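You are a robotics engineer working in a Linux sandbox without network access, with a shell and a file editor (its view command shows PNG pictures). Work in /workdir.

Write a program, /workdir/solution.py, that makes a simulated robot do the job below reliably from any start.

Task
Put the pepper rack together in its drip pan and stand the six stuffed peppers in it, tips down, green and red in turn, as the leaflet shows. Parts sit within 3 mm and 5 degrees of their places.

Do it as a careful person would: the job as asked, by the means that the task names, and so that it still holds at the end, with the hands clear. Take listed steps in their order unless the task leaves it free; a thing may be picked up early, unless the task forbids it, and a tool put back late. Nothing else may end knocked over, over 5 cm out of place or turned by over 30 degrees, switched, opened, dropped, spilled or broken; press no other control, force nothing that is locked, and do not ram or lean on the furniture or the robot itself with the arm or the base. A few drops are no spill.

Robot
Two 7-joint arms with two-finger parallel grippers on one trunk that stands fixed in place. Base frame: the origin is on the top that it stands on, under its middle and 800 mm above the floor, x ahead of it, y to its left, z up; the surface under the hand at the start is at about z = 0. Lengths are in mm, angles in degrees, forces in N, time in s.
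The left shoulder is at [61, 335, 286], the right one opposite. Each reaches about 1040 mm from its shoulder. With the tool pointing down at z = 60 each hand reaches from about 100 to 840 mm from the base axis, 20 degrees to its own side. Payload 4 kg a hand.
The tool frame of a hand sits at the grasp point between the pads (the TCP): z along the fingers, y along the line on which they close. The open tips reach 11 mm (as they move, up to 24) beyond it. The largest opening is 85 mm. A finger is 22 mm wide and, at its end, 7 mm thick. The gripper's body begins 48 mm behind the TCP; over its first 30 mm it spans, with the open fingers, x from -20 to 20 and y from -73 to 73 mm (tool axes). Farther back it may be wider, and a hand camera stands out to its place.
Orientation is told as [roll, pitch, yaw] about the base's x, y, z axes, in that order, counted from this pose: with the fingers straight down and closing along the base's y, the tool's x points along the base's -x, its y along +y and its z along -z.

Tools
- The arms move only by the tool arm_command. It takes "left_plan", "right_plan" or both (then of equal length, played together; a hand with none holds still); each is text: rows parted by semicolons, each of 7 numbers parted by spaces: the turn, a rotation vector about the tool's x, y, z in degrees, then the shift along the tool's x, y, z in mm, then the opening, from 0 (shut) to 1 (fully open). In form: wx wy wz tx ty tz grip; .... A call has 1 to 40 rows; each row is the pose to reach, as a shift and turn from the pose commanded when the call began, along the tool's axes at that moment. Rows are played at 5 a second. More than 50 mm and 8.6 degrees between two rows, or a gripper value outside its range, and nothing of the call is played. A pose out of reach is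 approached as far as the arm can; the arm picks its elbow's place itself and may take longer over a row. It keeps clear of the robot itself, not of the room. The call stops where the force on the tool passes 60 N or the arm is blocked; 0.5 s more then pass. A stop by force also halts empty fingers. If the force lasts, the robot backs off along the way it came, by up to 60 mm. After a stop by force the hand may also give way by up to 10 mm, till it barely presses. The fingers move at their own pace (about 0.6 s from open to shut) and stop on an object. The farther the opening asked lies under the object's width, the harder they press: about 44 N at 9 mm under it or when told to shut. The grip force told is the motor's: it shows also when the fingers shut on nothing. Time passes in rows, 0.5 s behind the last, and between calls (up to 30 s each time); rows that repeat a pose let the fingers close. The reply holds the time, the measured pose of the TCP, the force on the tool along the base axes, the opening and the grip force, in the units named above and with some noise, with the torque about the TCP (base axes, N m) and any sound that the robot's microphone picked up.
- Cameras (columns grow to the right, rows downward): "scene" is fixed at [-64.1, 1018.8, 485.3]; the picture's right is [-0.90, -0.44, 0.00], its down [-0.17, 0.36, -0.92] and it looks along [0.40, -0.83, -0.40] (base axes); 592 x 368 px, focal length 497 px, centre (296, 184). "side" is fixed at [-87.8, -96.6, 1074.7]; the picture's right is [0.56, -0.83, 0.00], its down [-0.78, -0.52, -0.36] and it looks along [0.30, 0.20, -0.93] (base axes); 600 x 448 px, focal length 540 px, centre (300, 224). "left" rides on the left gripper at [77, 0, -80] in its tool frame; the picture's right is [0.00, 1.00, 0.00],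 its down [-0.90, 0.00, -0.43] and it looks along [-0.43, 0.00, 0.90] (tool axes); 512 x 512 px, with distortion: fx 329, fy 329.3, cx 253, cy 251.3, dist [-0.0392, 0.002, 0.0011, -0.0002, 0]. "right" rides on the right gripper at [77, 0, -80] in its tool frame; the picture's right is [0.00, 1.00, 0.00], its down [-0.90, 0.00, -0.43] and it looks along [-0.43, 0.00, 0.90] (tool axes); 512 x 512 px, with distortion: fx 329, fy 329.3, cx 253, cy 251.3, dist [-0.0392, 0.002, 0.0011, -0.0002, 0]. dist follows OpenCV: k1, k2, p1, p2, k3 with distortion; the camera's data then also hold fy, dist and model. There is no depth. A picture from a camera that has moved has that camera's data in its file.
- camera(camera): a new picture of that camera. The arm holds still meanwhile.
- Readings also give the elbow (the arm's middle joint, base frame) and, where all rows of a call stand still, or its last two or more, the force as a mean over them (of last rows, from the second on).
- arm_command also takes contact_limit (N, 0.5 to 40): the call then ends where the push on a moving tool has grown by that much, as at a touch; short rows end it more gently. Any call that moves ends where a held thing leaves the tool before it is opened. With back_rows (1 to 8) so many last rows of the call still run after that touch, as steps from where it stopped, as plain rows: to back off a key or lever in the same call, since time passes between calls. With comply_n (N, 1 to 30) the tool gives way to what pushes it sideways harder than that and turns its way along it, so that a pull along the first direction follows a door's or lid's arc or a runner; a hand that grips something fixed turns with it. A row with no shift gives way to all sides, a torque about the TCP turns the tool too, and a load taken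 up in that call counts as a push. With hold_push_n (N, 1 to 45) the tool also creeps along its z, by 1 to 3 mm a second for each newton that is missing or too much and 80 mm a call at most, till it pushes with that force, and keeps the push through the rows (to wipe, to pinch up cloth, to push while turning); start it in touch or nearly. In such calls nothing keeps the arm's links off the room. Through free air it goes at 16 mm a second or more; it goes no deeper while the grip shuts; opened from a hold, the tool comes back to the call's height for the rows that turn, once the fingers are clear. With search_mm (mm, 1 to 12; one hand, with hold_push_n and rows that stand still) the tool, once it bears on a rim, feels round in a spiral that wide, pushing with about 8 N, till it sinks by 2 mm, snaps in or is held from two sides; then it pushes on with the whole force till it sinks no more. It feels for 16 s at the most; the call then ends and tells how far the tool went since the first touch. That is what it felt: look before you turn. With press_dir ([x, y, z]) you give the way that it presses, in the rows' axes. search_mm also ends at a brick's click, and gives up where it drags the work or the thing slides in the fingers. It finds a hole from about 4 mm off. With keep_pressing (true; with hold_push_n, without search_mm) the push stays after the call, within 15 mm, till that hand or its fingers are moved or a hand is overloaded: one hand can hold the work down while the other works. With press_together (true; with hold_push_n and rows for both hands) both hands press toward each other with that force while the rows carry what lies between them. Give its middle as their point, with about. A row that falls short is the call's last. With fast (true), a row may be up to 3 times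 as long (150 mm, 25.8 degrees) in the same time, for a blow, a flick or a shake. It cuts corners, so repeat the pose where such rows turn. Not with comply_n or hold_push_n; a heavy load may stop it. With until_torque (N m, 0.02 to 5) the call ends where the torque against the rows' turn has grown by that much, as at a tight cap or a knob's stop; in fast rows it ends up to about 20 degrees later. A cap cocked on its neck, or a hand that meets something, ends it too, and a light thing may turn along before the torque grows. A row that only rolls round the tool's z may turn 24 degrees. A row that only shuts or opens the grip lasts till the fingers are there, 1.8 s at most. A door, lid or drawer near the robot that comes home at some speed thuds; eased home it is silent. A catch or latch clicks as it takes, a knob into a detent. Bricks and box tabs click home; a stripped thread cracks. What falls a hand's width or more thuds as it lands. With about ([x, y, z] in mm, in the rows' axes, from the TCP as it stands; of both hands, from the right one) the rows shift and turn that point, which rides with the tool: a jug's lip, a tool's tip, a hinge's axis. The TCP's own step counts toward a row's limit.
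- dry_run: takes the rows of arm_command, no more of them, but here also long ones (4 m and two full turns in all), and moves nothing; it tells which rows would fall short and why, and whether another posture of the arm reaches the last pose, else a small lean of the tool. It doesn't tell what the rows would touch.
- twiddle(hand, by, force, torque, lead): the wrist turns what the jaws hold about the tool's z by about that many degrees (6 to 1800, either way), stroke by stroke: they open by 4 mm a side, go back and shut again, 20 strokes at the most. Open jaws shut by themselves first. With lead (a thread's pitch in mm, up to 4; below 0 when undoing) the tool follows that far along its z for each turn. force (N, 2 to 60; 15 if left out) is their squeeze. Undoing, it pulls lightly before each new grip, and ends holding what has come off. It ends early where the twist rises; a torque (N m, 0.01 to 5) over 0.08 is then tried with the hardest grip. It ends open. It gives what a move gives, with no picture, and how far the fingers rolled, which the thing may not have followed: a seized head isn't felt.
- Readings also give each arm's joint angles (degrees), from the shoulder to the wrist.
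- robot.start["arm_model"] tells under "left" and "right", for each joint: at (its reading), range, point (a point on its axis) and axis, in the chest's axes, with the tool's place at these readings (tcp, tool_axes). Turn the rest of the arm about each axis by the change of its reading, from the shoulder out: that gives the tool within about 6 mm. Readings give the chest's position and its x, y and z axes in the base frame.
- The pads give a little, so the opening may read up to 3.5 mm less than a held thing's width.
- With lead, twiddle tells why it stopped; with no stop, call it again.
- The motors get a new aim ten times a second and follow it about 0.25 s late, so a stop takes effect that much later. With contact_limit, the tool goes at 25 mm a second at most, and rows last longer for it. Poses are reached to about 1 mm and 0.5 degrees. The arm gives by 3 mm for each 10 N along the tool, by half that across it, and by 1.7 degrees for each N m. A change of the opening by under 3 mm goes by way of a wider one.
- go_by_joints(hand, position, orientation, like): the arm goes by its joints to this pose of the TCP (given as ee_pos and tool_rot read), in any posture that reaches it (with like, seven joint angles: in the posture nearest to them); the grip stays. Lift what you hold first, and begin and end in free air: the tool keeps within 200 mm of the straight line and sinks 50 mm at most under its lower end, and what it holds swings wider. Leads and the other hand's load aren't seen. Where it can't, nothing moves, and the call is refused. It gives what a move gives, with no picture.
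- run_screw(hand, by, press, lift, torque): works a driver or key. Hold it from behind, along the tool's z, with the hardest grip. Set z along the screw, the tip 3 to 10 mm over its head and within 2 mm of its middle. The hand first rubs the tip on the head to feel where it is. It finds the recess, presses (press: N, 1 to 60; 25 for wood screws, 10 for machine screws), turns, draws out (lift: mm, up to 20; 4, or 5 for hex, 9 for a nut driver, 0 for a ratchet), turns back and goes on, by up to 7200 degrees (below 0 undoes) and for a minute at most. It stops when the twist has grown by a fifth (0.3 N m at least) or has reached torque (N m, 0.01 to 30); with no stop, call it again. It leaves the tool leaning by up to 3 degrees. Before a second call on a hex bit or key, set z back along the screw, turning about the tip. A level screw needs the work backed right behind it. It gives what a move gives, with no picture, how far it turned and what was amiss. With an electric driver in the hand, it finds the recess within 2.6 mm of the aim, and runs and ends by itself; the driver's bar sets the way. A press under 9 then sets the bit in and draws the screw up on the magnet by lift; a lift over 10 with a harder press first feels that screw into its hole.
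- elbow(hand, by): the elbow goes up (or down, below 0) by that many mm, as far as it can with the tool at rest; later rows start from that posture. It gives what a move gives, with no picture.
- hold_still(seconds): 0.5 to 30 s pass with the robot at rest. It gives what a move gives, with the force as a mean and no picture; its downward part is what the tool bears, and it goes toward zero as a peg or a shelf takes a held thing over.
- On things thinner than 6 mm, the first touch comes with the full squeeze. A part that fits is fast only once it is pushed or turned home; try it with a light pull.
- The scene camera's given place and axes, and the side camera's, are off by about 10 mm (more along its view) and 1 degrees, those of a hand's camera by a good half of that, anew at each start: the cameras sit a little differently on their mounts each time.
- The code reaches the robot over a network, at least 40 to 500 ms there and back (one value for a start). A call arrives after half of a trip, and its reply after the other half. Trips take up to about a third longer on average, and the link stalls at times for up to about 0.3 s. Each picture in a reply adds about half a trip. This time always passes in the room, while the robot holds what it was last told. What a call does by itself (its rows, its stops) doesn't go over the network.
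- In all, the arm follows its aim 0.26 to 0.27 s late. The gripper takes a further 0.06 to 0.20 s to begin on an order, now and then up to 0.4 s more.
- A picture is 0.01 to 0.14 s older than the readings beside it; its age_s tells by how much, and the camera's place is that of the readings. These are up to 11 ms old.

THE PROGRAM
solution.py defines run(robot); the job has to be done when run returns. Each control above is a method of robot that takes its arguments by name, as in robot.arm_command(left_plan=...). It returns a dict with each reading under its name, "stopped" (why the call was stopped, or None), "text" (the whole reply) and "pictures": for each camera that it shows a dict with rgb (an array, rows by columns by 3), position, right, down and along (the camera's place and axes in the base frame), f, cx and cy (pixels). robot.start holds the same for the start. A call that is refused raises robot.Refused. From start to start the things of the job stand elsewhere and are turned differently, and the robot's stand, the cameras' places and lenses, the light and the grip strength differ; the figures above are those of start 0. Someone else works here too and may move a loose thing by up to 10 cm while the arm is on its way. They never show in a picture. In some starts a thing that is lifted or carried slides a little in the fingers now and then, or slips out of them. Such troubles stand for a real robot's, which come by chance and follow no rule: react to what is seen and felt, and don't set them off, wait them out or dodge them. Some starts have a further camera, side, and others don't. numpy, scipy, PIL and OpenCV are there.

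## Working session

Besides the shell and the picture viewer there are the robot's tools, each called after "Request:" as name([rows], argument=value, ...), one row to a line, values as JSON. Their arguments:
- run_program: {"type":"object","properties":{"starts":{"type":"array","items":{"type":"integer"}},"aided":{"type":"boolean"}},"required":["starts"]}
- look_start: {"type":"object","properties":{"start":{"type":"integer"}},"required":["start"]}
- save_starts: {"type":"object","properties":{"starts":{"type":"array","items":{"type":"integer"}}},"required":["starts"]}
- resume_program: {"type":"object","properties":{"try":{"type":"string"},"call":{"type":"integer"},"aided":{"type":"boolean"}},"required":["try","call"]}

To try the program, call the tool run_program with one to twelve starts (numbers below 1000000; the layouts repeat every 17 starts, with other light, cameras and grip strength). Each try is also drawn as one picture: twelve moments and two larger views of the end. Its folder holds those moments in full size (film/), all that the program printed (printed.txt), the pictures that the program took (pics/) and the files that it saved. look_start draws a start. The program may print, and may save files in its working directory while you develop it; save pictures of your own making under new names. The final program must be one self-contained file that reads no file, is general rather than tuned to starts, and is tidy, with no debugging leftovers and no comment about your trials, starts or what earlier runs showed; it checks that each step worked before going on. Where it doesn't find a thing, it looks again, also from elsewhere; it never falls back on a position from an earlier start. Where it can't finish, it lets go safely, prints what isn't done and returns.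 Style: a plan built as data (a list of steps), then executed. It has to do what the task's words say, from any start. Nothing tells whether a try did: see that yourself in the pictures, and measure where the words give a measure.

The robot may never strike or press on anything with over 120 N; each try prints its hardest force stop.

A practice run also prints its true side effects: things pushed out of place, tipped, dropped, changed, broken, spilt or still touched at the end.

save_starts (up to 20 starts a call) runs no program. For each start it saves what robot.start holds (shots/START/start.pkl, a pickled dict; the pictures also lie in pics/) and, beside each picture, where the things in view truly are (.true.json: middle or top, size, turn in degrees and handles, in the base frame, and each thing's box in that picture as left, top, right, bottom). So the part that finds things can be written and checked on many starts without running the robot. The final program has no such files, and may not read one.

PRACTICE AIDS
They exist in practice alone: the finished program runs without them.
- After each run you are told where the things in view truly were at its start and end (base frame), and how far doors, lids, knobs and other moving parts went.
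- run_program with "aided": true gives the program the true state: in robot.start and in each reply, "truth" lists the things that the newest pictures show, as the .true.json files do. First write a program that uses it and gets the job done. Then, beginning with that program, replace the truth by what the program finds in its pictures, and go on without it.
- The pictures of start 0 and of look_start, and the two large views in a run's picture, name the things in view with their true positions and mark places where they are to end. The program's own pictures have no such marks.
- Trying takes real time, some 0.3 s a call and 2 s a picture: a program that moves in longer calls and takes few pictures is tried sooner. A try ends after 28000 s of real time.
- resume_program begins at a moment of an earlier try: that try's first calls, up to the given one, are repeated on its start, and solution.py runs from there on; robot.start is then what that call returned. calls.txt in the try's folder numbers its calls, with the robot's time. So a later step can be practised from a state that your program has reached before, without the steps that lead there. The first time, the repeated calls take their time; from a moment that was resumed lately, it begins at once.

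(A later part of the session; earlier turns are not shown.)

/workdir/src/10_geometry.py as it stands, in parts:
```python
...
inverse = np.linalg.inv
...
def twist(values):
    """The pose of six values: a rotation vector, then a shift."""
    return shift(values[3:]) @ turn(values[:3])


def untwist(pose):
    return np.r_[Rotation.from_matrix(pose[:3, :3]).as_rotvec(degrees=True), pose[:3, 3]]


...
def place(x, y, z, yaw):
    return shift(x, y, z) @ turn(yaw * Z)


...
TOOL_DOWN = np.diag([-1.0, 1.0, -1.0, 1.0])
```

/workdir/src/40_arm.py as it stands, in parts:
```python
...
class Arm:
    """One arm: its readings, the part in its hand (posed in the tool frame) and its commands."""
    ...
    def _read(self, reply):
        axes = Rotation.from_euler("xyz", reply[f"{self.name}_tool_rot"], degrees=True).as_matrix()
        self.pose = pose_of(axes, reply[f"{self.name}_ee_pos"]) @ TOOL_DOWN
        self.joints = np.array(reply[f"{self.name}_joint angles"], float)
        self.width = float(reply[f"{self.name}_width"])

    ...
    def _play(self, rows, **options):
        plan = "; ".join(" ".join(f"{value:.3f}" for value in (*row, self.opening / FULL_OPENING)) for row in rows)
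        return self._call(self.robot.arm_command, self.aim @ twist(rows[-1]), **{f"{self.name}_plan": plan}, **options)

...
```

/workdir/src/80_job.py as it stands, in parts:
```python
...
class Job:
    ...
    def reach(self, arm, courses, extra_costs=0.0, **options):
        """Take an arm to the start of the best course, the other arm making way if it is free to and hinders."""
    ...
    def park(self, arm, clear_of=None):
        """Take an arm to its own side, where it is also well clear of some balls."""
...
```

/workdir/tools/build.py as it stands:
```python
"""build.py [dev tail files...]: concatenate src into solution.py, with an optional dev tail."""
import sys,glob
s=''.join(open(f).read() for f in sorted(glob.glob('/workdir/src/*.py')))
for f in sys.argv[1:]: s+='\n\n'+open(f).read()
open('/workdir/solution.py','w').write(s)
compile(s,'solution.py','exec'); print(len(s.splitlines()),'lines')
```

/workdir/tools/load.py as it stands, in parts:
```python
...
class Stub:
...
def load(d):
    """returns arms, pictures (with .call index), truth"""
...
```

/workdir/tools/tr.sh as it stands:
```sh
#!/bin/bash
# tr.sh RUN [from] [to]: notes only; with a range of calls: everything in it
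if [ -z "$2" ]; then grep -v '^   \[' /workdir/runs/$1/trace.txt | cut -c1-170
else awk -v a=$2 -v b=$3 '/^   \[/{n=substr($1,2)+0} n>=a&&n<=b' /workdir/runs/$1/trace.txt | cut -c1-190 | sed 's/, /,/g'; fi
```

Request:
run_program(starts=[40,41,42,43,44,45,46,47], aided=true)

```text
start 40: the program ran to its end; ended at 561 s after 239 calls; force stops 0; side effects: none; picture: runs/013_start40/film.png
truly, at the start (base frame, mm): drip pan middle [247.0, 102.0, 10.0], turned -138.0 degrees; rack leg middle [236.0, 523.0, 44.0], turned -88.0 degrees; rack leg middle [239.0, 423.0, 44.0], turned -88.0 degrees; holed rack plate middle [347.0, 477.0, 22.0], turned -88.0 degrees; green stuffed pepper middle [284.0, -143.0, 24.0], turned -100.0 degrees; red stuffed pepper middle [272.0, -217.0, 24.0], turned -100.0 degrees; green stuffed pepper middle [385.0, -236.0, 24.0], turned -100.0 degrees; red stuffed pepper middle [259.0, -291.0, 24.0], turned -100.0 degrees; green stuffed pepper middle [373.0, -310.0, 24.0], turned -100.0 degrees; red stuffed pepper middle [398.0, -162.0, 24.0], turned -100.0 degrees; pepper board middle [332.0, -231.0, 6.0], turned -100.0 degrees; leaflet middle [544.0, 465.0, 133.0], turned -89.0 degrees; rack board middle [298.0, 475.0, 13.0], turned -88.0 degrees
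truly, at the end (base frame, mm): drip pan middle [247.0, 102.0, 10.0], turned -138.0 degrees; rack leg middle [340.0, 187.0, 40.0], turned -138.0 degrees; rack leg middle [154.0, 17.0, 40.0], turned -138.0 degrees; holed rack plate middle [247.0, 103.0, 56.0], turned 42.0 degrees; green stuffed pepper middle [287.0, 139.0, 66.0], turned -144.0 degrees; red stuffed pepper middle [261.0, 116.0, 66.0], turned 55.0 degrees; green stuffed pepper middle [181.0, 42.0, 66.0], turned 73.0 degrees; red stuffed pepper middle [315.0, 163.0, 66.0], turned 35.0 degrees; green stuffed pepper middle [233.0, 90.0, 66.0], turned -145.0 degrees; red stuffed pepper middle [208.0, 66.0, 66.0], turned 56.0 degrees; leaflet middle [544.0, 465.0, 133.0], turned -89.0 degrees; rack board middle [298.0, 475.0, 13.0], turned -88.0 degrees; pepper board middle [332.0, -230.0, 6.0], turned -100.0 degrees

start 41: the program ran to its end; ended at 269 s after 101 calls; force stops 0; side effects: popper plate is still touched; picture: runs/013_start41/film.png
truly, at the start (base frame, mm): drip pan middle [371.0, 71.0, 10.0], turned -5.0 degrees; rack leg middle [233.0, 453.0, 44.0], turned -85.0 degrees; rack leg middle [243.0, 354.0, 44.0], turned -85.0 degrees; holed rack plate middle [214.0, 202.0, 6.0], turned 175.0 degrees; green stuffed pepper middle [229.0, -208.0, 24.0], turned -73.0 degrees; red stuffed pepper middle [251.0, -280.0, 24.0], turned -73.0 degrees; green stuffed pepper middle [361.0, -247.0, 24.0], turned -73.0 degrees; red stuffed pepper middle [273.0, -352.0, 24.0], turned -73.0 degrees; green stuffed pepper middle [383.0, -319.0, 24.0], turned -73.0 degrees; red stuffed pepper middle [340.0, -175.0, 24.0], turned -73.0 degrees; pepper board middle [311.0,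 -265.0, 6.0], turned -73.0 degrees; leaflet middle [553.0, 436.0, 133.0], turned -90.0 degrees
truly, at the end (base frame, mm): drip pan middle [371.0, 71.0, 10.0], turned -5.0 degrees; rack leg middle [498.0, 60.0, 40.0], turned 175.0 degrees; rack leg middle [246.0, 82.0, 40.0], turned 175.0 degrees; holed rack plate middle [373.0, 72.0, 65.0], turned 175.0 degrees; green stuffed pepper middle [229.0, -208.0, 24.0], turned -73.0 degrees; red stuffed pepper middle [251.0, -280.0, 24.0], turned -73.0 degrees; green stuffed pepper middle [361.0, -247.0, 24.0], turned -73.0 degrees; red stuffed pepper middle [273.0, -352.0, 24.0], turned -73.0 degrees; green stuffed pepper middle [383.0, -319.0, 24.0], turned -73.0 degrees; red stuffed pepper middle [340.0, -175.0, 24.0], turned -73.0 degrees; pepper board middle [311.0, -265.0, 6.0], turned -73.0 degrees; rack board middle [298.0, 409.0, 13.0], turned -85.0 degrees; leaflet middle [553.0, 436.0, 133.0], turned -90.0 degrees
lay the plate over the tabs: the plate did not go down over both tabs
lay the plate over the tabs: the plate did not go down over both tabs
lay the plate over the tabs: the plate did not go down over both tabs
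not done: lay the plate over the tabs
not done: stand a green pepper in hole 1
not done: stand a green pepper in hole 3
not done: stand a green pepper in hole 5
not done: stand a red pepper in hole 2
not done: stand a red pepper in hole 4
not done: stand a red pepper in hole 6
not done: take the hands clear

start 42: the program ran to its end; ended at 460 s after 239 calls; force stops 0; side effects: none; picture: runs/013_start42/film.png
truly, at the start (base frame, mm): drip pan middle [505.0, 51.0, 10.0], turned 158.0 degrees; rack leg middle [328.0, 418.0, 44.0], turned -94.0 degrees; rack leg middle [321.0, 318.0, 44.0], turned -94.0 degrees; holed rack plate middle [434.0, 360.0, 22.0], turned -94.0 degrees; green stuffed pepper middle [277.0, -256.0, 24.0], turned -88.0 degrees; red stuffed pepper middle [280.0, -331.0, 24.0], turned -88.0 degrees; green stuffed pepper middle [395.0, -327.0, 24.0], turned -88.0 degrees; red stuffed pepper middle [283.0, -406.0, 24.0], turned -88.0 degrees; green stuffed pepper middle [398.0, -402.0, 24.0], turned -88.0 degrees; red stuffed pepper middle [392.0, -252.0, 24.0], turned -88.0 degrees; pepper board middle [342.0, -332.0, 6.0], turned -88.0 degrees; rack board middle [384.0, 364.0, 13.0], turned -94.0 degrees; leaflet middle [642.0, 390.0, 133.0], turned -90.0 degrees
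truly, at the end (base frame, mm): drip pan middle [505.0, 51.0, 10.0], turned 158.0 degrees; rack leg middle [387.0, 97.0, 40.0], turned 158.0 degrees; rack leg middle [622.0, 4.0, 40.0], turned 158.0 degrees; holed rack plate middle [505.0, 51.0, 56.0], turned 158.0 degrees; green stuffed pepper middle [453.0, 70.0, 66.0], turned -169.0 degrees; red stuffed pepper middle [487.0, 58.0, 66.0], turned 174.0 degrees; green stuffed pepper middle [589.0, 17.0, 66.0], turned -169.0 degrees; red stuffed pepper middle [420.0, 84.0, 66.0], turned -169.0 degrees; green stuffed pepper middle [522.0, 44.0, 66.0], turned -167.0 degrees; red stuffed pepper middle [554.0, 32.0, 66.0], turned -9.0 degrees; rack board middle [384.0, 361.0, 13.0], turned -94.0 degrees; pepper board middle [342.0, -332.0, 6.0], turned -88.0 degrees; leaflet middle [642.0, 390.0, 133.0], turned -90.0 degrees

start 43: the program ran to its end; ended at 454 s after 236 calls; force stops 0; side effects: none; picture: runs/013_start43/film.png
truly, at the start (base frame, mm): drip pan middle [396.0, 36.0, 10.0], turned 147.0 degrees; rack leg middle [231.0, 466.0, 44.0], turned -77.0 degrees; rack leg middle [253.0, 368.0, 44.0], turned -77.0 degrees; holed rack plate middle [349.0, 442.0, 22.0], turned -77.0 degrees; green stuffed pepper middle [323.0, -210.0, 24.0], turned -86.0 degrees; red stuffed pepper middle [328.0, -285.0, 24.0], turned -86.0 degrees; green stuffed pepper middle [443.0, -278.0, 24.0], turned -86.0 degrees; red stuffed pepper middle [332.0, -360.0, 24.0], turned -86.0 degrees; green stuffed pepper middle [447.0, -353.0, 24.0], turned -86.0 degrees; red stuffed pepper middle [438.0, -203.0, 24.0], turned -86.0 degrees; pepper board middle [390.0, -284.0, 6.0], turned -86.0 degrees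; leaflet middle [570.0, 417.0, 133.0], turned -87.0 degrees
truly, at the end (base frame, mm): drip pan middle [396.0, 36.0, 10.0], turned 147.0 degrees; rack leg middle [290.0, 104.0, 40.0], turned 147.0 degrees; rack leg middle [503.0, -31.0, 40.0], turned 147.0 degrees; holed rack plate middle [397.0, 36.0, 56.0], turned 147.0 degrees; green stuffed pepper middle [350.0, 65.0, 66.0], turned 180.0 degrees; red stuffed pepper middle [381.0, 45.0, 66.0], turned 160.0 degrees; green stuffed pepper middle [472.0, -12.0, 66.0], turned 180.0 degrees; red stuffed pepper middle [321.0, 85.0, 66.0], turned 161.0 degrees; green stuffed pepper middle [411.0, 26.0, 66.0], turned 163.0 degrees; red stuffed pepper middle [441.0, 7.0, 66.0], turned -18.0 degrees; leaflet middle [570.0, 417.0, 133.0], turned -87.0 degrees; rack board middle [300.0, 431.0, 13.0], turned -77.0 degrees; pepper board middle [390.0, -284.0, 6.0], turned -86.0 degrees

start 44: the program ran to its end; ended at 596 s after 304 calls; force stops 0; side effects: none; picture: runs/013_start44/film.png
truly, at the start (base frame, mm): drip pan middle [483.0, -93.0, 10.0], turned 59.0 degrees; rack leg middle [340.0, 295.0, 44.0], turned -90.0 degrees; rack leg middle [340.0, 195.0, 44.0], turned -90.0 degrees; holed rack plate middle [306.0, 56.0, 6.0], turned -7.0 degrees; green stuffed pepper middle [399.0, -329.0, 24.0], turned -88.0 degrees; red stuffed pepper middle [402.0, -404.0, 24.0], turned -88.0 degrees; green stuffed pepper middle [517.0, -399.0, 24.0], turned -88.0 degrees; red stuffed pepper middle [406.0, -479.0, 24.0], turned -88.0 degrees; green stuffed pepper middle [521.0, -474.0, 24.0], turned -88.0 degrees; red stuffed pepper middle [514.0, -324.0, 24.0], turned -88.0 degrees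; pepper board middle [464.0, -404.0, 6.0], turned -88.0 degrees; rack board middle [400.0, 245.0, 13.0], turned -90.0 degrees; leaflet middle [642.0, 290.0, 133.0], turned -90.0 degrees
truly, at the end (base frame, mm): drip pan middle [483.0, -93.0, 10.0], turned 59.0 degrees; rack leg middle [548.0, 15.0, 40.0], turned 59.0 degrees; rack leg middle [419.0, -202.0, 40.0], turned -121.0 degrees; holed rack plate middle [484.0, -93.0, 56.0], turned 59.0 degrees; green stuffed pepper middle [511.0, -46.0, 66.0], turned -87.0 degrees; red stuffed pepper middle [493.0, -76.0, 66.0], turned 74.0 degrees; green stuffed pepper middle [438.0, -170.0, 66.0], turned 73.0 degrees; red stuffed pepper middle [530.0, -15.0, 66.0], turned -128.0 degrees; green stuffed pepper middle [475.0, -108.0, 66.0], turned -87.0 degrees; red stuffed pepper middle [456.0, -140.0, 66.0], turned -111.0 degrees; pepper board middle [464.0, -404.0, 6.0], turned -87.0 degrees; rack board middle [400.0, 245.0, 13.0], turned -90.0 degrees; leaflet middle [642.0, 290.0, 133.0], turned -90.0 degrees
stand leg 1 in its socket: the leg did not go home in its socket
stand leg 1 in its socket: the leg did not go home in its socket
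stand leg 2 in its socket: the leg did not go home in its socket
stand a red pepper in hole 6: the pan is no longer where it was
take the hands clear: the pan is no longer where it was
take the hands clear: the pan is no longer where it was
take the hands clear: the pan is no longer where it was
not done: take the hands clear

start 45: the program ran to its end; ended at 519 s after 237 calls; force stops 0; side effects: none; picture: runs/013_start45/film.png
truly, at the start (base frame, mm): drip pan middle [385.0, 100.0, 10.0], turned -29.0 degrees; rack leg middle [354.0, 503.0, 44.0], turned -89.0 degrees; rack leg middle [356.0, 403.0, 44.0], turned -89.0 degrees; holed rack plate middle [465.0, 455.0, 22.0], turned -89.0 degrees; green stuffed pepper middle [312.0, -154.0, 24.0], turned -80.0 degrees; red stuffed pepper middle [325.0, -228.0, 24.0], turned -80.0 degrees; green stuffed pepper middle [438.0, -208.0, 24.0], turned -80.0 degrees; red stuffed pepper middle [338.0, -301.0, 24.0], turned -80.0 degrees; green stuffed pepper middle [451.0, -281.0, 24.0], turned -80.0 degrees; red stuffed pepper middle [425.0, -134.0, 24.0], turned -80.0 degrees; pepper board middle [386.0, -220.0, 6.0], turned -80.0 degrees; rack board middle [415.0, 454.0, 13.0], turned -89.0 degrees
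truly, at the end (base frame, mm): drip pan middle [385.0, 100.0, 10.0], turned -29.0 degrees; rack leg middle [274.0, 160.0, 40.0], turned 151.0 degrees; rack leg middle [495.0, 39.0, 40.0], turned 152.0 degrees; holed rack plate middle [385.0, 99.0, 56.0], turned 151.0 degrees; green stuffed pepper middle [337.0, 125.0, 66.0], turned -177.0 degrees; red stuffed pepper middle [369.0, 108.0, 66.0], turned 166.0 degrees; green stuffed pepper middle [463.0, 57.0, 66.0], turned -177.0 degrees; red stuffed pepper middle [305.0, 143.0, 66.0], turned 167.0 degrees; green stuffed pepper middle [400.0, 91.0, 66.0], turned -174.0 degrees; red stuffed pepper middle [432.0, 74.0, 66.0], turned -17.0 degrees; rack board middle [415.0, 454.0, 13.0], turned -89.0 degrees; pepper board middle [386.0, -218.0, 6.0], turned -80.0 degrees; leaflet middle [642.0, 490.0, 133.0], turned -90.0 degrees

start 46: the program ran to its end; ended at 145 s after 57 calls; force stops 0; side effects: none; picture: runs/013_start46/film.png
truly, at the start (base frame, mm): drip pan middle [450.0, 100.0, 10.0], turned 11.0 degrees; rack leg middle [303.0, 519.0, 44.0], turned -102.0 degrees; rack leg middle [282.0, 421.0, 44.0], turned -102.0 degrees; holed rack plate middle [368.0, 229.0, 6.0], turned -6.0 degrees; green stuffed pepper middle [292.0, -155.0, 24.0], turned -92.0 degrees; red stuffed pepper middle [289.0, -230.0, 24.0], turned -92.0 degrees; green stuffed pepper middle [404.0, -234.0, 24.0], turned -92.0 degrees; red stuffed pepper middle [286.0, -305.0, 24.0], turned -92.0 degrees; green stuffed pepper middle [401.0, -309.0, 24.0], turned -92.0 degrees; red stuffed pepper middle [407.0, -159.0, 24.0], turned -92.0 degrees; pepper board middle [351.0, -235.0, 6.0], turned -92.0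 degrees; leaflet middle [628.0, 463.0, 133.0], turned -90.0 degrees; rack board middle [351.0, 457.0, 13.0], turned -102.0 degrees
truly, at the end (base frame, mm): drip pan middle [450.0, 100.0, 10.0], turned 11.0 degrees; rack leg middle [326.0, 76.0, 40.0], turned -169.0 degrees; rack leg middle [281.0, 422.0, 44.0], turned -101.0 degrees; holed rack plate middle [368.0, 229.0, 6.0], turned -6.0 degrees; green stuffed pepper middle [292.0, -155.0, 24.0], turned -92.0 degrees; red stuffed pepper middle [289.0, -230.0, 24.0], turned -92.0 degrees; green stuffed pepper middle [404.0, -234.0, 24.0], turned -92.0 degrees; red stuffed pepper middle [286.0, -305.0, 24.0], turned -92.0 degrees; green stuffed pepper middle [401.0, -309.0, 24.0], turned -92.0 degrees; red stuffed pepper middle [407.0, -159.0, 24.0], turned -92.0 degrees; pepper board middle [351.0, -235.0, 6.0], turned -92.0 degrees; leaflet middle [628.0, 463.0, 133.0], turned -90.0 degrees; rack board middle [351.0, 457.0, 13.0], turned -102.0 degrees
stand leg 2 in its socket: the leg slipped out of the left hand
stand leg 2 in its socket: no  leg is in sight
stand leg 2 in its socket: no  leg is in sight
not done: stand leg 2 in its socket
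not done: lay the plate over the tabs
not done: stand a green pepper in hole 1
not done: stand a green pepper in hole 3
not done: stand a green pepper in hole 5
not done: stand a red pepper in hole 2
not done: stand a red pepper in hole 4
not done: stand a red pepper in hole 6
not done: take the hands clear

start 47: the program ran to its end; ended at 487 s after 242 calls; force stops 0; side effects: none; picture: runs/013_start47/film.png
truly, at the start (base frame, mm): drip pan middle [502.0, 106.0, 10.0], turned 41.0 degrees; rack leg middle [341.0, 514.0, 44.0], turned -98.0 degrees; rack leg middle [328.0, 415.0, 44.0], turned -98.0 degrees; holed rack plate middle [309.0, 470.0, 14.0], turned 171.0 degrees; green stuffed pepper middle [369.0, -150.0, 24.0], turned -99.0 degrees; red stuffed pepper middle [356.0, -224.0, 24.0], turned -99.0 degrees; green stuffed pepper middle [470.0, -243.0, 24.0], turned -99.0 degrees; red stuffed pepper middle [344.0, -298.0, 24.0], turned -99.0 degrees; green stuffed pepper middle [458.0, -317.0, 24.0], turned -99.0 degrees; red stuffed pepper middle [482.0, -169.0, 24.0], turned -99.0 degrees; pepper board middle [417.0, -237.0, 6.0], turned -99.0 degrees; rack board middle [394.0, 456.0, 13.0], turned -98.0 degrees; leaflet middle [642.0, 490.0, 133.0], turned -90.0 degrees
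truly, at the end (base frame, mm): drip pan middle [502.0, 106.0, 10.0], turned 41.0 degrees; rack leg middle [407.0, 23.0, 40.0], turned -139.0 degrees; rack leg middle [596.0, 190.0, 40.0], turned -138.0 degrees; holed rack plate middle [501.0, 107.0, 56.0], turned 41.0 degrees; green stuffed pepper middle [435.0, 47.0, 66.0], turned 56.0 degrees; red stuffed pepper middle [515.0, 117.0, 66.0], turned -124.0 degrees; green stuffed pepper middle [487.0, 96.0, 66.0], turned -145.0 degrees; red stuffed pepper middle [344.0, -297.0, 24.0], turned -99.0 degrees; green stuffed pepper middle [542.0, 143.0, 66.0], turned -145.0 degrees; red stuffed pepper middle [461.0, 72.0, 66.0], turned 74.0 degrees; pepper board middle [417.0, -236.0, 6.0], turned -99.0 degrees
stand a green pepper in hole 1: the pan is no longer where it was
stand a red pepper in hole 4: the pepper does not sit as it should
stand leg 1 in its socket: the pan is no longer where it was
stand leg 1 in its socket: the pan is no longer where it was
stand leg 1 in its socket: the pan is no longer where it was
not done: stand leg 1 in its socket
not done: stand leg 2 in its socket
not done: lay the plate over the tabs
not done: stand a green pepper in hole 1
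not done: stand a green pepper in hole 3
not done: stand a green pepper in hole 5
not done: stand a red pepper in hole 2
not done: stand a red pepper in hole 4
not done: stand a red pepper in hole 6
not done: take the hands clear
```

```bash
cd /workdir; tools/tr.sh 013_start41 | head -40 | cut -c1-150; tools/tr.sh 013_start41 58 72
```

```text
== find the pan and the parts
holders [(0.29, 17), (0.19, 27)] 95.68
holders [(0.77, 31), (0.61, 23)] -84.32
== set the cameras true
holders [(0.81, 31), (0.87, 23)] -84.7
holders [(0.47, 17), (0.37, 27)] 95.3
mounts [array([ 0.6, -0.4, -0.3,  0.4,  7.7,  5.8]), array([ 0.1,  0.2,  0.6,  3.1,  0.6, -4.4])] (370.7,71.2,0.0|175.3 s0.0)
== stand leg 1 in its socket
confirm leg (233.1,452.8,8.0|5.3 s0.0) -> (233.4,452.5,8.0|5.4 s0.1) 0.80/25 #38
load leg [ 0.1  0.6 -0.3  0.5 -0.4  0.5] 0.89/44 #39
confirm pan (370.7,71.2,0.0|175.3 s0.0) -> (370.4,70.4,0.0|175.1 s0.0) 1.00/180 #40
leg ends (-0.8,-0.3,0.2|0.1 s0.2)
confirm pan (370.4,70.4,0.0|175.1 s0.0) -> (370.8,70.4,0.0|175.2 s0.0) 1.00/135 #41
measure plate (-0.0,4.6,-0.5|0.6 s1.4) 0.35/327 #42
measure leg (0.4,-0.0,0.4|-0.0 s0.3) 0.91/33 #43
measure leg (0.0,0.2,-0.4|0.0 s3.0) 0.28/29 #44
== stand leg 2 in its socket
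confirm leg (242.3,353.2,8.0|5.3 s0.0) -> (242.5,354.1,8.0|5.4 s0.1) 0.95/44 #45
load leg [-0.5 -0.  -0.8  0.9 -0.3  2.1] 0.96/97 #46
confirm pan (370.8,70.4,0.0|175.2 s0.0) -> (371.1,71.7,0.0|175.2 s0.0) 1.00/234 #47
leg ends (-0.1,0.0,-2.5|0.0 s0.1)
confirm pan (371.1,71.7,0.0|175.2 s0.0) -> (371.4,71.2,0.0|175.3 s0.0) 1.00/121 #48
measure plate (0.3,-3.2,-0.9|-0.1 s0.4) 0.32/334 #49
measure leg (-0.0,-0.0,0.2|-0.0 s0.2) 0.94/33 #50
measure leg (-0.4,0.0,0.3|-0.1 s0.1) 0.93/29 #51
== lay the plate over the tabs
confirm plate (214.8,199.9,17.4|175.2 s0.2) -> (213.5,202.1,12.8|175.1 s0.4) 1.00/148 #52
load plate [-0.3 -0.2  0.2  1.1 -0.4 -0.1] 0.92/296 #53
confirm pan (371.4,71.2,0.0|175.3 s0.0) -> (370.8,71.9,0.0|175.3 s0.0) 1.00/92 #54
tips [array([-125.7,   -0. ,   76.2]), array([125.9,  -0.5,  76.3])]
load plate [ 0.1  2.  -0.  -0.2  0.  -0.2] 0.87/339 #55
plate ends (0.5,-2.2,16.7|-0.4 s0.1)
!! the plate did not go down over both tabs
confirm pan (370.4,71.3,0.0|175.3 s0.0) -> (370.5,71.2,0.0|175.3 s0.0) 1.00/107 #57
measure plate (0.1,2.0,0.0|0.7 s1.5) 0.34/314 #58
measure leg (0.3,-0.0,0.2|-0.0 s0.4) 0.93/29 #59
measure leg (0.0,-0.0,0.1|-0.0 s0.1) 0.97/29 #60
== lay the plate over the tabs
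load plate [ 0.1 -0.  -0.1 -0.  -0.   0.1] 0.91/316 #61
confirm pan (370.5,71.2,0.0|175.3 s0.0) -> (371.0,71.6,0.0|175.4 s0.0) 1.00/92 #62
   [58] pic left
confirm plate (214.8,199.9,17.4|175.2 s0.2) -> (213.5,202.1,12.8|175.1 s0.4) 1.00/148 #52
   [59] t166 left rows3 [220.2,201.9,68.0] [0.3,-21.9,175.1] w 85.0 0.1 F [0.4,-0.5,0.6]  
   [60] t168 left rows2 [220.3,201.8,68.1] [0.3,-21.9,175.1] w 72.4 0.1 F [-0.2,0.4,0.9]  
   [61] t171 left rows12 feel [218.1,202.1,22.8] [-0.3,-22.0,175.2] w 72.4 0.0 F [-0.3,1.2,0.7]  
   [62] t173 left rows2 [217.9,202.2,22.7] [-0.2,-21.9,175.2] w 56.1 37.3 F [-0.5,0.4,0.0]  
   [63] t176 left rows7 [220.0,201.5,81.7] [-0.3,-22.0,175.2] w 56.1 36.6 F [0.5,0.3,-2.3]  
   [64] t179 left rows9 [375.1,66.5,126.0] [0.2,-22.0,175.2] w 56.1 36.9 F [0.0,0.1,-2.7]  
   [65] t183 right rows14 [389.3,-80.7,177.9] [0.0,-44.6,97.3] w 85.2 0.0 F [0.6,0.0,0.6]  
   [66] pic right
   [67] pic left
load plate [-0.3 -0.2  0.2  1.1 -0.4 -0.1] 0.92/296 #53
confirm pan (371.4,71.2,0.0|175.3 s0.0) -> (370.8,71.9,0.0|175.3 s0.0) 1.00/92 #54
tips [array([-125.7,  -0. ,  76.2]),array([125.9, -0.5, 76.3])]
   [68] t186 left rows3 [376.6,68.7,98.9] [-0.4,-24.5,175.4] w 56.1 37.0 F [-0.8,1.0,-2.2]  
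   [69] t189 left rows15 feel [376.1,72.5,88.5] [-0.4,-23.8,175.2] w 56.1 37.1 F [-0.2,-0.7,-2.7] stopped in row 8 (left hand): the force on the tool changed by as much as was asked; t
   [70] pic left
   [71] pic right
load plate [ 0.1  2.  -0.  -0.2  0.  -0.2] 0.87/339 #55
plate ends (0.5,-2.2,16.7|-0.4 s0.1)
!! the plate did not go down over both tabs
   [72] t193 left rows5 [376.4,69.4,126.4] [0.2,-22.3,175.6] w 56.1 36.8 F [-0.8,0.5,-2.0]  
```

```bash
cd /workdir; cat > tools/errs.py <<'E'
"""errs.py RUN a b: commanded pose by dead reckoning of rows versus the reading"""
exec(open('/workdir/tools/load.py').read())
def errs(d):
    st,log=pickle.load(open(f'/workdir/runs/{d}/log.pkl','rb')); rb=Stub(st); A={n:Arm(rb,n) for n in('left','right')}; cmd={n:A[n].pose for n in A}; out=[]
    for i,(n,k,r) in enumerate(log):
        if n=='camera' or isinstance(r,str): continue
        for a in A.values(): a._read(r)
        h=k.get('hand') or ('left' if 'left_plan' in k else 'right' if 'right_plan' in k else None)
        if n=='arm_command':
            rows=np.array([x.split() for x in k[h+'_plan'].split(';')],float); t=cmd[h]@twist(rows[-1,:6]); move=t[:3,3]-cmd[h][:3,3]; cmd[h]=A[h].pose if r['stopped'] else t
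            out.append((i+1,h,len(rows),'feel' if 'contact_limit' in k else '',bool(r['stopped']),move,A[h].pose[:3,3]-t[:3,3],untwist(A[h].pose@inverse(t))[:3],A[h].joints))
        elif n=='go_by_joints': cmd[h]=A[h].pose
        elif n=='hold_still': pass
    return out
if __name__=='__main__':
    for o in errs(sys.argv[1]):
        if int(sys.argv[2])<=o[0]<=int(sys.argv[3]): print(*o[:5],*[np.round(x,1) for x in o[5:8]],o[8].round())
E
python3 tools/errs.py 013_start41 55 101
```

```text
55 left 7  False [132.  -35.8  89.8] [-2.1  2.3 -0.9] [ 0.1  0.1 -0. ] [40. 24. -6. 94.  5. 67. 32.]
57 left 12  False [-155.5  157.4 -133.6] [0.9 0.6 0.1] [-0.3 -0.2  0.1] [ 34.  26.   9. 131. -16.  45.  -6.]
59 left 3  False [ -1.9   2.4 -19.7] [0.9 1.  0.2] [-0.4  0.   0.1] [ 32.  29.   8. 132. -18.  41.  -4.]
60 left 2  False [0. 0. 0.] [1.  0.9 0.3] [-0.4  0.   0.1] [ 32.  29.   8. 132. -18.  41.  -4.]
61 left 12 feel False [ -0.6   0.1 -45.2] [-0.6  1.1  0.2] [ 0.1  0.1 -0. ] [ 31.  37.   6. 133. -21.  32.  -1.]
62 left 2  False [0. 0. 0.] [-0.8  1.2  0.1] [-0. -0.  0.] [ 31.  37.   6. 134. -21.  32.  -1.]
63 left 7  False [-0.  -0.1 60. ] [ 1.3  0.6 -0.9] [ 0.1  0.1 -0. ] [ 34.  27.   9. 131. -16.  44.  -6.]
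64 left 9  False [ 158.  -131.1   44.5] [-1.6 -3.3 -1.1] [-0.3  0.1 -0.1] [ 38.  39.  10.  90. -16.  72. -17.]
65 right 14  False [  31.2  321.1 -120.2] [-1.8 -2.6 -3.3] [0.1 0.1 0. ] [ 22.  27.  23. 121. -65.  64. -36.]
68 left 3  False [ -0.3   1.2 -27.6] [ 0.2 -2.3 -0.6] [-0.2  0.  -0.1] [ 37.  43.   9.  89. -16.  72. -16.]
69 left 15 feel True [ -0.3   0.6 -27.7] [-0.   0.9 16.7] [-0.   2.  -0.3] [ 37.  44.   9.  91. -16.  69. -15.]
72 left 5  False [ 0.4 -3.  38.2] [-0.1 -0.1 -0.3] [-0.1  0.3  0.4] [ 37.  39.   9.  90. -16.  72. -17.]
73 left 13  False [-15.9 330.6  43.6] [ 1.7 -0.9  2.4] [0.2 0.3 0.3] [ 13.  12.  31. 123.  -8.  47. -23.]
74 right 21  False [-29.  134.  101.6] [-1.5 -1.8 -3.3] [ 0.2 -0.  -0.2] [54. 15.  6. 96. -5. 54. 13.]
76 right 7  False [ 11.8  48.  -59.5] [-1.8 -1.9 -2.9] [ 0.1  0.2 -0. ] [56. 37.  1. 70.  2. 77. 30.]
78 right 16  False [ -12.7 -502.    80. ] [-1.6 -0.1 -7.3] [0.2 0.1 0.2] [  7.   1.  20. 108.  -0.  71.  59.]
79 left 14  False [  14.  -329.4  -43.7] [-1.  -0.2 -1.4] [0.3 0.2 0.1] [ 37.  40.   8.  89. -15.  74. -18.]
80 right 19  False [  30.4  319.7 -120. ] [-2.2 -3.2 -3.3] [-0.1  0.2  0.3] [ 20.  27.  20. 121. -64.  62. -38.]
83 left 3  False [  0.6  -0.2 -27.6] [-1.3  0.   1. ] [-0.   0.2  0.2] [ 36.  44.   9.  88. -17.  74. -15.]
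84 left 15 feel True [  0.7  -0.1 -28.1] [ 0.4 -0.3 10.3] [0.2 0.9 0.1] [ 37.  45.   9.  90. -17.  69. -15.]
87 left 6  False [-1.4  0.4 45.2] [-0.5  0.9 -0.1] [-0.2 -0.5  0.4] [ 37.  40.   9.  90. -16.  73. -17.]
88 left 13  False [-14.  329.3  44.1] [ 1.2 -1.9 -3. ] [ 0.1 -0.7  0. ] [ 13.  12.  31. 124.  -9.  45. -22.]
89 right 21  False [-29.  134.3 101. ] [-2.7 -4.  -5.2] [-0.1  0.1  0.4] [50. 16. -0. 96. -3. 54. 12.]
91 right 7  False [ 13.3  48.8 -59.3] [-3.9 -4.2 -4.3] [-0.2  0.3  0.1] [54. 37. -2. 70.  4. 77. 29.]
93 right 16  False [ -14.9 -501.8   78.5] [-0.1 -2.8  0.5] [-0.1  0.1  0.3] [  4.   1.  18. 107.  -0.  73.  59.]
94 left 13  False [  13.4 -328.9  -42.1] [-0.9 -3.8 -0.6] [ 0.  -0.7  0.3] [ 38.  38.   8.  91. -15.  70. -18.]
95 right 20  False [  30.9  320.7 -121.2] [-1.4 -3.6 -4.8] [-0.1  0.1  0.5] [ 18.  27.  17. 121. -64.  61. -38.]
98 left 3  False [ -0.    0.7 -28.3] [-2.  -3.3 -0.2] [-0.2 -0.6  0.4] [ 36.  42.   8.  91. -16.  70. -17.]
99 left 15 feel True [  0.7   0.6 -28. ] [ 1.  -0.3  9.2] [-0.1 -0.8  0.4] [ 38.  42.   9.  94. -16.  64. -16.]
```

```bash
cd /workdir; cat > tools/t.py <<'E'
__name__='x'; exec(open('tools/errs.py').read())
for d in sorted(glob.glob('runs/01[23]_*')):
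    d=d[5:]; E=errs(d); last={}; rows=[]
    for o in E:
        if o[4]: last.pop(o[1],None); continue
        if o[1] in last: rows.append((np.linalg.norm(o[5]),*(o[6]-last[o[1]]),*o[6]))
        last[o[1]]=o[6]
    R=np.array(rows); out=[]
    for a,b in((-1,.01),(.01,65),(65,2000)):
        m=(R[:,0]>a)&(R[:,0]<=b); out+=[np.sqrt((R[m,1:4]**2).mean(0)).round(1)]
    print(d,*out,'abs',np.sqrt((R[:,4:]**2).mean(0)).round(1))
E
python3 tools/t.py; python3 tools/errs.py 013_start44 17 60
```

```text
012_start0 [0.2 0.3 0.3] [0.7 0.6 0.6] [0.7 0.6 1. ] abs [0.6 1.4 1.2]
012_start24 [0.1 0.  0.1] [1.3 0.8 0.9] [1.5 2.1 2.1] abs [1.  1.2 1.4]
012_start3 [0.1 0.3 0.3] [0.8 1.1 0.8] [1.5 1.4 1.5] abs [1.3 2.  0.9]
012_start4 [0.2 0.2 0.7] [1.1 1.2 1.2] [2.  1.7 1.8] abs [1.6 1.7 1.5]
013_start40 [0.2 0.1 0.2] [0.9 0.8 0.7] [1.4 1.2 1.6] abs [1.6 1.1 1.1]
013_start41 [0.1 0.1 0.2] [1.2 1.  1.1] [2.1 1.7 2.4] abs [1.3 1.9 2.1]
013_start42 [0.2 0.3 0.4] [0.7 0.9 1. ] [1.  0.9 1.5] abs [1.5 1.  2.1]
013_start43 [0.3 0.2 0.3] [0.9 0.9 0.8] [1.3 1.3 1.1] abs [1.  1.  1.3]
013_start44 [0.1 0.2 0.3] [0.9 0.9 0.9] [1.3 1.2 1.7] abs [1.  1.  1.2]
013_start45 [0.2 0.2 0.2] [0.5 0.5 0.4] [0.9 0.6 1.1] abs [0.8 0.9 1. ]
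013_start46 [0.1 0.1 0.1] [0.7 0.7 0.7] [1.1 2.  1.4] abs [1.2 1.2 1.3]
013_start47 [0.2 0.3 0.3] [1.1 1.3 1. ] [2.1 1.6 1.6] abs [2.1 1.1 1.1]
18 left 3  False [  0.9   0.  -15.5] [-0.7  0.1  1.5] [ 0.1  0.  -0.3] [ 62.  22.  46. 128. -25.  39.   2.]
19 left 2  False [0. 0. 0.] [-0.6  0.   1.6] [-0.   0.   0.1] [ 62.  22.  46. 128. -25.  39.   2.]
20 left 12 feel False [  0.4   0.  -45.6] [-0.   0.5 -0.7] [0.1 0.  0.1] [ 54.  28.  38. 131. -34.  31.  10.]
21 left 2  False [0. 0. 0.] [-0.1  0.4 -0.5] [-0.   0.   0.1] [ 54.  28.  38. 131. -34.  31.  10.]
22 left 7  False [-0.  0. 60.] [0.4 1.  0.5] [0.1 0.  0.1] [ 64.  20.  48. 127. -23.  42.   0.]
23 left 13  False [  77.9 -396.8  -31.1] [ 0.2  0.9 -1.3] [ 0.1 -0.  -0. ] [ 69.  58.  32.  56. -28.  73. -10.]
24 right 21  False [  43.5   48.  -125.8] [ 0.3  0.3 -0.6] [-0.1 -0.1 -0.1] [-40.  31.  -4. 113. -39.  67. -35.]
27 left 3  False [  0.8  -0.9 -11.4] [ 0.3  1.5 -1.1] [-0.   0.2  0.3] [ 68.  58.  32.  57. -28.  71. -10.]
28 left 10 feel True [  0.1  -0.2 -24.8] [ 0.2  1.3 13.6] [-0.1  0.2  0.2] [ 68.  59.  31.  58. -28.  70. -10.]
29 left 4  False [-0.6  0.5 22.2] [-0.1 -1.1  0.7] [ 0.1 -0.1 -0.1] [ 68.  58.  31.  56. -27.  73. -11.]
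30 left 21  False [-58.7 601.7  67.2] [ 1.4  0.2 -0.4] [ 0.  -0.2 -0.2] [ 44.  22.  74. 124. -28.  52. -42.]
31 right 19  False [ 62.6 248.8 106.9] [-1.1 -0.3 -1.4] [-0.3 -0.1 -0.2] [  7.  14. -28.  99.  10.  53.  -8.]
33 right 9  False [ 47.    2.  -59.6] [-0.1  0.1 -0.7] [-0.2 -0.2 -0.2] [ 16.  34. -16.  76.   6.  73. -47.]
35 right 14  False [-252.  -299.4   78.7] [-0.9  1.1 -1.5] [-0.1 -0.1 -0.2] [-21. -12.  -1. 119.  -0.  74. -25.]
36 left 21  False [  59.9 -602.   -67.6] [0.  0.1 1.2] [-0.2 -0.3 -0.4] [ 68.  57.  29.  57. -25.  71. -12.]
37 right 11  False [ 144.    48.3 -123. ] [-0.3  0.3  0.1] [-0.2 -0.1 -0.1] [-33.  30.   5. 113. -42.  71. -32.]
40 left 3  False [ -0.3  -0.8 -11.8] [ 1.1 -0.3  1. ] [ 0.2  0.  -0.1] [ 68.  58.  29.  56. -26.  71. -12.]
41 left 11 feel True [ -0.4   0.  -25.2] [-0.4  0.2 14.6] [ 0.3  0.2 -0.1] [ 68.  59.  29.  57. -26.  69. -12.]
42 left 4  False [ 0.9  0.4 22.6] [ 0.3 -1.5  0.5] [-0.4 -0.2 -0.2] [ 67.  57.  29.  57. -25.  71. -12.]
43 left 20  False [-60.3 602.   69. ] [-0.6  0.8 -4.3] [-0.2 -0.2 -0.4] [ 42.  21.  72. 125. -26.  51. -44.]
44 right 19  False [ 61.5 248.5 104.5] [-1.9  0.2 -0.9] [-0.2  0.  -0. ] [ 13.  14. -20.  99.   6.  53.  -5.]
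46 right 9  False [ 46.7   2.5 -59.9] [-1.   1.1 -0.9] [-0.2 -0.2  0.1] [ 20.  34.  -8.  77.   1.  73. -43.]
48 right 14  False [-252.1 -299.5   78.4] [-1.   1.2 -1.9] [-0.2 -0.1 -0. ] [-13. -12.   5. 119.   1.  74. -27.]
49 left 21  False [  60.8 -602.   -69.3] [ 1.4 -2.5 -0.9] [-0.4 -0.2  0.2] [ 67.  57.  27.  56. -24.  71. -13.]
50 right 11  False [ 146.1   45.4 -124.5] [-1.3 -0.1  0.4] [-0.4  0.   0. ] [-28.  31.  12. 113. -43.  73. -29.]
53 left 3  False [ -0.7   0.7 -10.5] [ 1.5 -1.7 -0.3] [-0.2 -0.2  0.1] [ 66.  58.  27.  56. -24.  71. -13.]
54 left 11 feel False [ -0.6   0.3 -25.1] [ 0.1 -1.3  2.7] [-0.1 -0.1  0.1] [ 66.  59.  26.  58. -24.  68. -13.]
55 left 2  False [0. 0. 0.] [ 0.5 -1.1  0.5] [-0.1 -0.1  0.1] [ 66.  59.  26.  58. -24.  68. -13.]
56 left 6  False [ 0.1 -0.2 60. ] [-0.2 -1.5  0.2] [-0.3 -0.3  0.1] [ 66.  55.  26.  54. -22.  74. -14.]
57 left 2  False [0. 0. 0.] [-0.2 -1.5  0.1] [-0.3 -0.3  0.1] [ 66.  55.  26.  54. -22.  74. -14.]
58 left 6  False [86.5 86.4 94.6] [-1.6 -0.8  1.5] [-0.2 -0.2 -0. ] [ 52.  54.  23.  38. -18.  95.   8.]
60 left 15  False [-163.   410.1  -84.1] [ 0.5  1.6 -2.9] [-0.4 -0.5 -0.4] [ 36.  21.  39. 124. -17.  50.  15.]
```

```bash
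cd /workdir; cat > /tmp/x.py <<'E'
def run(robot):
    job=Job(robot); a=job.left; job.park(job.right)
    job.reach(a,[[place(400,60,160,175)@TOOL_DOWN]])
    def step(d,n=1,hold=1,**k):
        d=a.aim[:3,:3].T@np.array(d,float); rows=[np.r_[0,0,0,d*(i+1)/n] for i in range(n)]; a._play(np.array(rows+rows[-1:]*hold),**k)
    for _ in range(3): step((0,0,0))
    for d,n in (((0,0,-2),8),((1,0,0),5),((-1,0,0),5),((0,1,0),5),((0,-1,0),5),((0,0,-5),5),((0,0,5),3)):
        for _ in range(n): step(d)
    for _ in range(3):
        step((0,0,-25),10,0,contact_limit=5); step((0,0,25),10,0,contact_limit=5)
    for d in ((0,200,0),(0,-200,0),(-100,0,60),(100,0,-60),(0,200,0),(0,-200,0)):
        step(d,5,2); step((0,0,0)); step((0,0,0),1,9)
E
python3 tools/build.py tools/rec.py /tmp/x.py tools/dev.py
```

```text
1669 lines
```

Request:
run_program(starts=[41], aided=true)

```text
start 41: the program ran to its end; ended at 3 s after 1 calls; force stops 0; side effects: none; picture: runs/014_start41/film.png
truly, at the start (base frame, mm): drip pan middle [371.0, 71.0, 10.0], turned -5.0 degrees; rack leg middle [233.0, 453.0, 44.0], turned -85.0 degrees; rack leg middle [243.0, 354.0, 44.0], turned -85.0 degrees; holed rack plate middle [214.0, 202.0, 6.0], turned 175.0 degrees; green stuffed pepper middle [229.0, -208.0, 24.0], turned -73.0 degrees; red stuffed pepper middle [251.0, -280.0, 24.0], turned -73.0 degrees; green stuffed pepper middle [361.0, -247.0, 24.0], turned -73.0 degrees; red stuffed pepper middle [273.0, -352.0, 24.0], turned -73.0 degrees; green stuffed pepper middle [383.0, -319.0, 24.0], turned -73.0 degrees; red stuffed pepper middle [340.0, -175.0, 24.0], turned -73.0 degrees; pepper board middle [311.0, -265.0, 6.0], turned -73.0 degrees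; leaflet middle [553.0, 436.0, 133.0], turned -90.0 degrees
truly, at the end (base frame, mm): drip pan middle [371.0, 71.0, 10.0], turned -5.0 degrees; rack leg middle [233.0, 453.0, 44.0], turned -85.0 degrees; rack leg middle [243.0, 354.0, 44.0], turned -85.0 degrees; holed rack plate middle [214.0, 202.0, 6.0], turned 175.0 degrees; green stuffed pepper middle [229.0, -208.0, 24.0], turned -73.0 degrees; red stuffed pepper middle [251.0, -280.0, 24.0], turned -73.0 degrees; green stuffed pepper middle [361.0, -247.0, 24.0], turned -73.0 degrees; red stuffed pepper middle [273.0, -352.0, 24.0], turned -73.0 degrees; green stuffed pepper middle [383.0, -319.0, 24.0], turned -73.0 degrees; red stuffed pepper middle [340.0, -175.0, 24.0], turned -73.0 degrees; pepper board middle [311.0, -265.0, 6.0], turned -73.0 degrees; leaflet middle [553.0, 436.0, 133.0], turned -90.0 degrees
Traceback (most recent call last):
  File "solution.py", line 1623, in run
    try: fn(rec)
         ~~^^^^^
  File "solution.py", line 1631, in run
    job.reach(a,[[place(400,60,160,175)@TOOL_DOWN]])
    ~~~~~~~~~^^^^^^^^^^^^^^^^^^^^^^^^^^^^^^^^^^^^^^^
  File "solution.py", line 1281, in reach
    raise NoWay(f"the {arm.name} arm cannot reach its goal")
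<run_path>.NoWay: the left arm cannot reach its goal
```

```bash
cd /workdir; python3 tools/errs.py 014_start41 1 100 | cut -d']' -f1-3 | sed 's/ False//; s/left//' 
```

```text
1 right 9  [-126.9  -61.5   24.4] [1.8 1.3 0.4] [-0.1 -0.1  0.1
```

```bash
cd /workdir; sed -i 's/job.reach(a,\[\[place(400,60,160,175)@TOOL_DOWN\]\])/job.survey(); job.reach(a,[[place(380,0,190,y)@TOOL_DOWN] for y in (175,150,200)])/' /tmp/x.py; python3 tools/build.py tools/rec.py /tmp/x.py tools/dev.py
```

```text
1669 lines
```

Request:
run_program(starts=[41], aided=true)

```text
start 41: the program ran to its end; ended at 142 s after 71 calls; force stops 0; side effects: none; picture: runs/015_start41/film.png
truly, at the start (base frame, mm): drip pan middle [371.0, 71.0, 10.0], turned -5.0 degrees; rack leg middle [233.0, 453.0, 44.0], turned -85.0 degrees; rack leg middle [243.0, 354.0, 44.0], turned -85.0 degrees; holed rack plate middle [214.0, 202.0, 6.0], turned 175.0 degrees; green stuffed pepper middle [229.0, -208.0, 24.0], turned -73.0 degrees; red stuffed pepper middle [251.0, -280.0, 24.0], turned -73.0 degrees; green stuffed pepper middle [361.0, -247.0, 24.0], turned -73.0 degrees; red stuffed pepper middle [273.0, -352.0, 24.0], turned -73.0 degrees; green stuffed pepper middle [383.0, -319.0, 24.0], turned -73.0 degrees; red stuffed pepper middle [340.0, -175.0, 24.0], turned -73.0 degrees; pepper board middle [311.0, -265.0, 6.0], turned -73.0 degrees; leaflet middle [553.0, 436.0, 133.0], turned -90.0 degrees
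truly, at the end (base frame, mm): drip pan middle [371.0, 71.0, 10.0], turned -5.0 degrees; rack leg middle [233.0, 453.0, 44.0], turned -85.0 degrees; rack leg middle [243.0, 354.0, 44.0], turned -85.0 degrees; holed rack plate middle [214.0, 202.0, 6.0], turned 175.0 degrees; green stuffed pepper middle [229.0, -208.0, 24.0], turned -73.0 degrees; red stuffed pepper middle [251.0, -280.0, 24.0], turned -73.0 degrees; green stuffed pepper middle [361.0, -247.0, 24.0], turned -73.0 degrees; red stuffed pepper middle [273.0, -352.0, 24.0], turned -73.0 degrees; green stuffed pepper middle [383.0, -319.0, 24.0], turned -73.0 degrees; red stuffed pepper middle [340.0, -175.0, 24.0], turned -73.0 degrees; pepper board middle [311.0, -265.0, 6.0], turned -73.0 degrees; rack board middle [298.0, 409.0, 13.0], turned -85.0 degrees
```

```bash
cd /workdir; python3 tools/errs.py 015_start41 8 100 | cut -d']' -f1-3 | sed 's/ False//; s/left//; s/  */ /g' 
```

```text
8 14 [ 1.5 -382.6 -150.2] [-0.3 3. -1.4] [-0.1 0. -0. 
9 2 [0. 0. 0.] [-0.4 2.9 -1.5] [-0.1 0. -0.1
10 2 [0. 0. 0.] [-0.4 2.9 -1.5] [-0.1 0. -0.1
11 2 [0. 0. 0.] [-0.4 2.9 -1.5] [-0.1 0. -0.1
12 2 [ 0. 0. -2.] [-0.5 1.8 -0.7] [-0.1 0. -0.1
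13 2 [ 0. 0. -2.] [-0.6 1. -0.8] [-0.1 0. -0.1
14 2 [ 0. 0. -2.] [ 0.5 0.7 -0.8] [-0.1 0. -0.1
15 2 [ 0. 0. -2.] [-0.6 0.5 -1. ] [-0.1 0. -0.1
16 2 [ 0. 0. -2.] [-0.4 0.8 0. ] [-0.1 0. -0.1
17 2 [ 0. 0. -2.] [-0.2 0.4 -0.5] [-0.1 0. -0.1
18 2 [ 0. 0. -2.] [-0.5 0.3 -0.4] [-0.1 0.1 -0.1
19 2 [ 0. 0. -2.] [-1.4 0.2 0.8] [-0.1 0. -0.1
20 2 [1. 0. 0.] [-0.9 0.1 -0.3] [-0.1 0.1 -0.1
21 2 [1. 0. 0.] [-0.8 0.3 -0.3] [-0.1 0. -0.1
22 2 [1. 0. 0.] [-0.7 1. -0.4] [-0.1 0. -0.1
23 2 [1. 0. 0.] [-0.7 -0.2 -0.1] [-0.1 0. -0.1
24 2 [1. 0. 0.] [-0.5 -0.2 0.1] [-0.1 0. -0.1
25 2 [-1. -0. -0.] [ 0.5 -0.2 0.1] [-0.1 0. -0.1
26 2 [-1. -0. -0.] [0.3 0.9 0. ] [-0.1 0. -0.1
27 2 [-1. -0. -0.] [ 0.6 0.8 -0.2] [-0.1 0. -0.1
28 2 [-1. -0. -0.] [ 0.1 0. -0.1] [-0.1 0. -0.1
29 2 [-1. -0. -0.] [-0.1 0.2 -0.2] [-0.1 0. -0.1
30 2 [-0. 1. 0.] [ 0.2 0.3 -0.3] [-0.1 0. -0.1
31 2 [-0. 1. 0.] [-0. 0.7 -0.7] [-0.1 0. -0.1
32 2 [-0. 1. 0.] [-0. 0.6 -0.7] [-0.1 0. -0.1
33 2 [-0. 1. 0.] [ 0.3 0.4 -0.6] [-0.1 0. -0.1
34 2 [-0. 1. 0.] [ 0.1 0.6 -0.6] [-0.1 0. -0.1
35 2 [ 0. -1. -0.] [-0.9 0.4 -0.6] [-0.1 0. -0.1
36 2 [ 0. -1. -0.] [-1. 0.2 -0.4] [-0.1 0. -0.1
37 2 [ 0. -1. -0.] [-0. 0.2 0.5] [-0.1 0. -0.1
38 2 [ 0. -1. -0.] [-0. 0.2 -0.6] [-0.1 0. -0.1
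39 2 [ 0. -1. -0.] [-0. 1.2 -0.5] [-0.1 0. -0.1
40 2 [ 0. 0. -5.] [-0.3 0.5 -0.5] [-0.1 0. -0.1
41 2 [ 0. 0. -5.] [-0.1 0.9 0.3] [-0.1 0. -0.1
42 2 [ 0. 0. -5.] [-0.2 0.5 0. ] [-0.1 0.1 -0.1
43 2 [ 0. 0. -5.] [-0.1 0.2 0. ] [-0.1 0. -0.1
44 2 [ 0. 0. -5.] [-0.2 1.4 -0.1] [-0.1 0.1 -0.1
45 2 [-0. -0. 5.] [-0.4 0.5 0.5] [-0.1 0. -0.1
46 2 [-0. -0. 5.] [-0.7 0.8 -0.1] [-0.1 0. -0.1
47 2 [-0. -0. 5.] [-0.4 0.8 -0.3] [-0.1 0. -0.1
48 10 feel [ 0. 0. -25.] [-1.1 -0.1 0.3] [-0.1 0. -0.1
49 10 feel [-0. -0. 25.] [-0.1 -0.5 0.1] [-0.1 0. -0.1
50 10 feel [ 0. 0. -25.] [0.5 0.3 0. ] [-0.1 0. -0.1
51 10 feel [-0. -0. 25.] [ 0.1 0.4 -0.3] [-0.1 0. -0.1
52 10 feel [ 0. 0. -25.] [ 0.6 -0.5 0. ] [-0.1 0. -0.1
53 10 feel [-0. -0. 25.] [-1.1 0.2 0.4] [-0.1 0. -0.1
54 7 [ -0.5 200. 0.4] [-1.3 1.8 1.3] [-0.1 0. -0.1
55 2 [0. 0. 0.] [-1.2 1.6 1.3] [-0.1 0. -0.1
56 10 [0. 0. 0.] [-1.2 1.6 1.3] [-0.1 0. -0.1
57 7 [ 0.5 -200. -0.4] [ 0.6 -2.3 0.7] [-0.1 0. -0.1
58 2 [0. 0. 0.] [ 0.7 -2. 0.8] [-0.1 0. -0.1
59 10 [0. 0. 0.] [ 0.7 -2. 0.8] [-0.1 0. -0.1
60 7 [-100.1 -0.4 59.9] [-0.3 2.3 2.7] [-0.1 0. -0.1
61 2 [0. 0. 0.] [-0.2 2.3 2.6] [-0.1 0. -0.1
62 10 [0. 0. 0.] [-0.2 2.3 2.6] [-0.1 0. -0.1
63 7 [100.1 0.4 -59.9] [-1. -0.7 0.1] [-0.1 0. -0.1
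64 2 [0. 0. 0.] [-1.2 -0.6 0.1] [-0.1 0. -0.1
65 10 [0. 0. 0.] [-1.2 -0.6 0.1] [-0.1 0. -0.1
66 7 [ -0.5 200. 0.4] [-1.8 1.1 -1.4] [-0.1 0. -0.1
67 2 [0. 0. 0.] [-1.8 0.8 -1.5] [-0.1 0. -0.1
68 10 [0. 0. 0.] [-1.8 0.8 -1.5] [-0.1 0. -0.1
69 7 [ 0.5 -200. -0.4] [-1.4 -1.6 -1.1] [-0.1 0. -0.1
70 2 [0. 0. 0.] [-1.5 -1.4 -1. ] [-0.1 0. -0.1
71 10 [0. 0. 0.] [-1.5 -1.4 -1. ] [-0.1 0. -0.1
```

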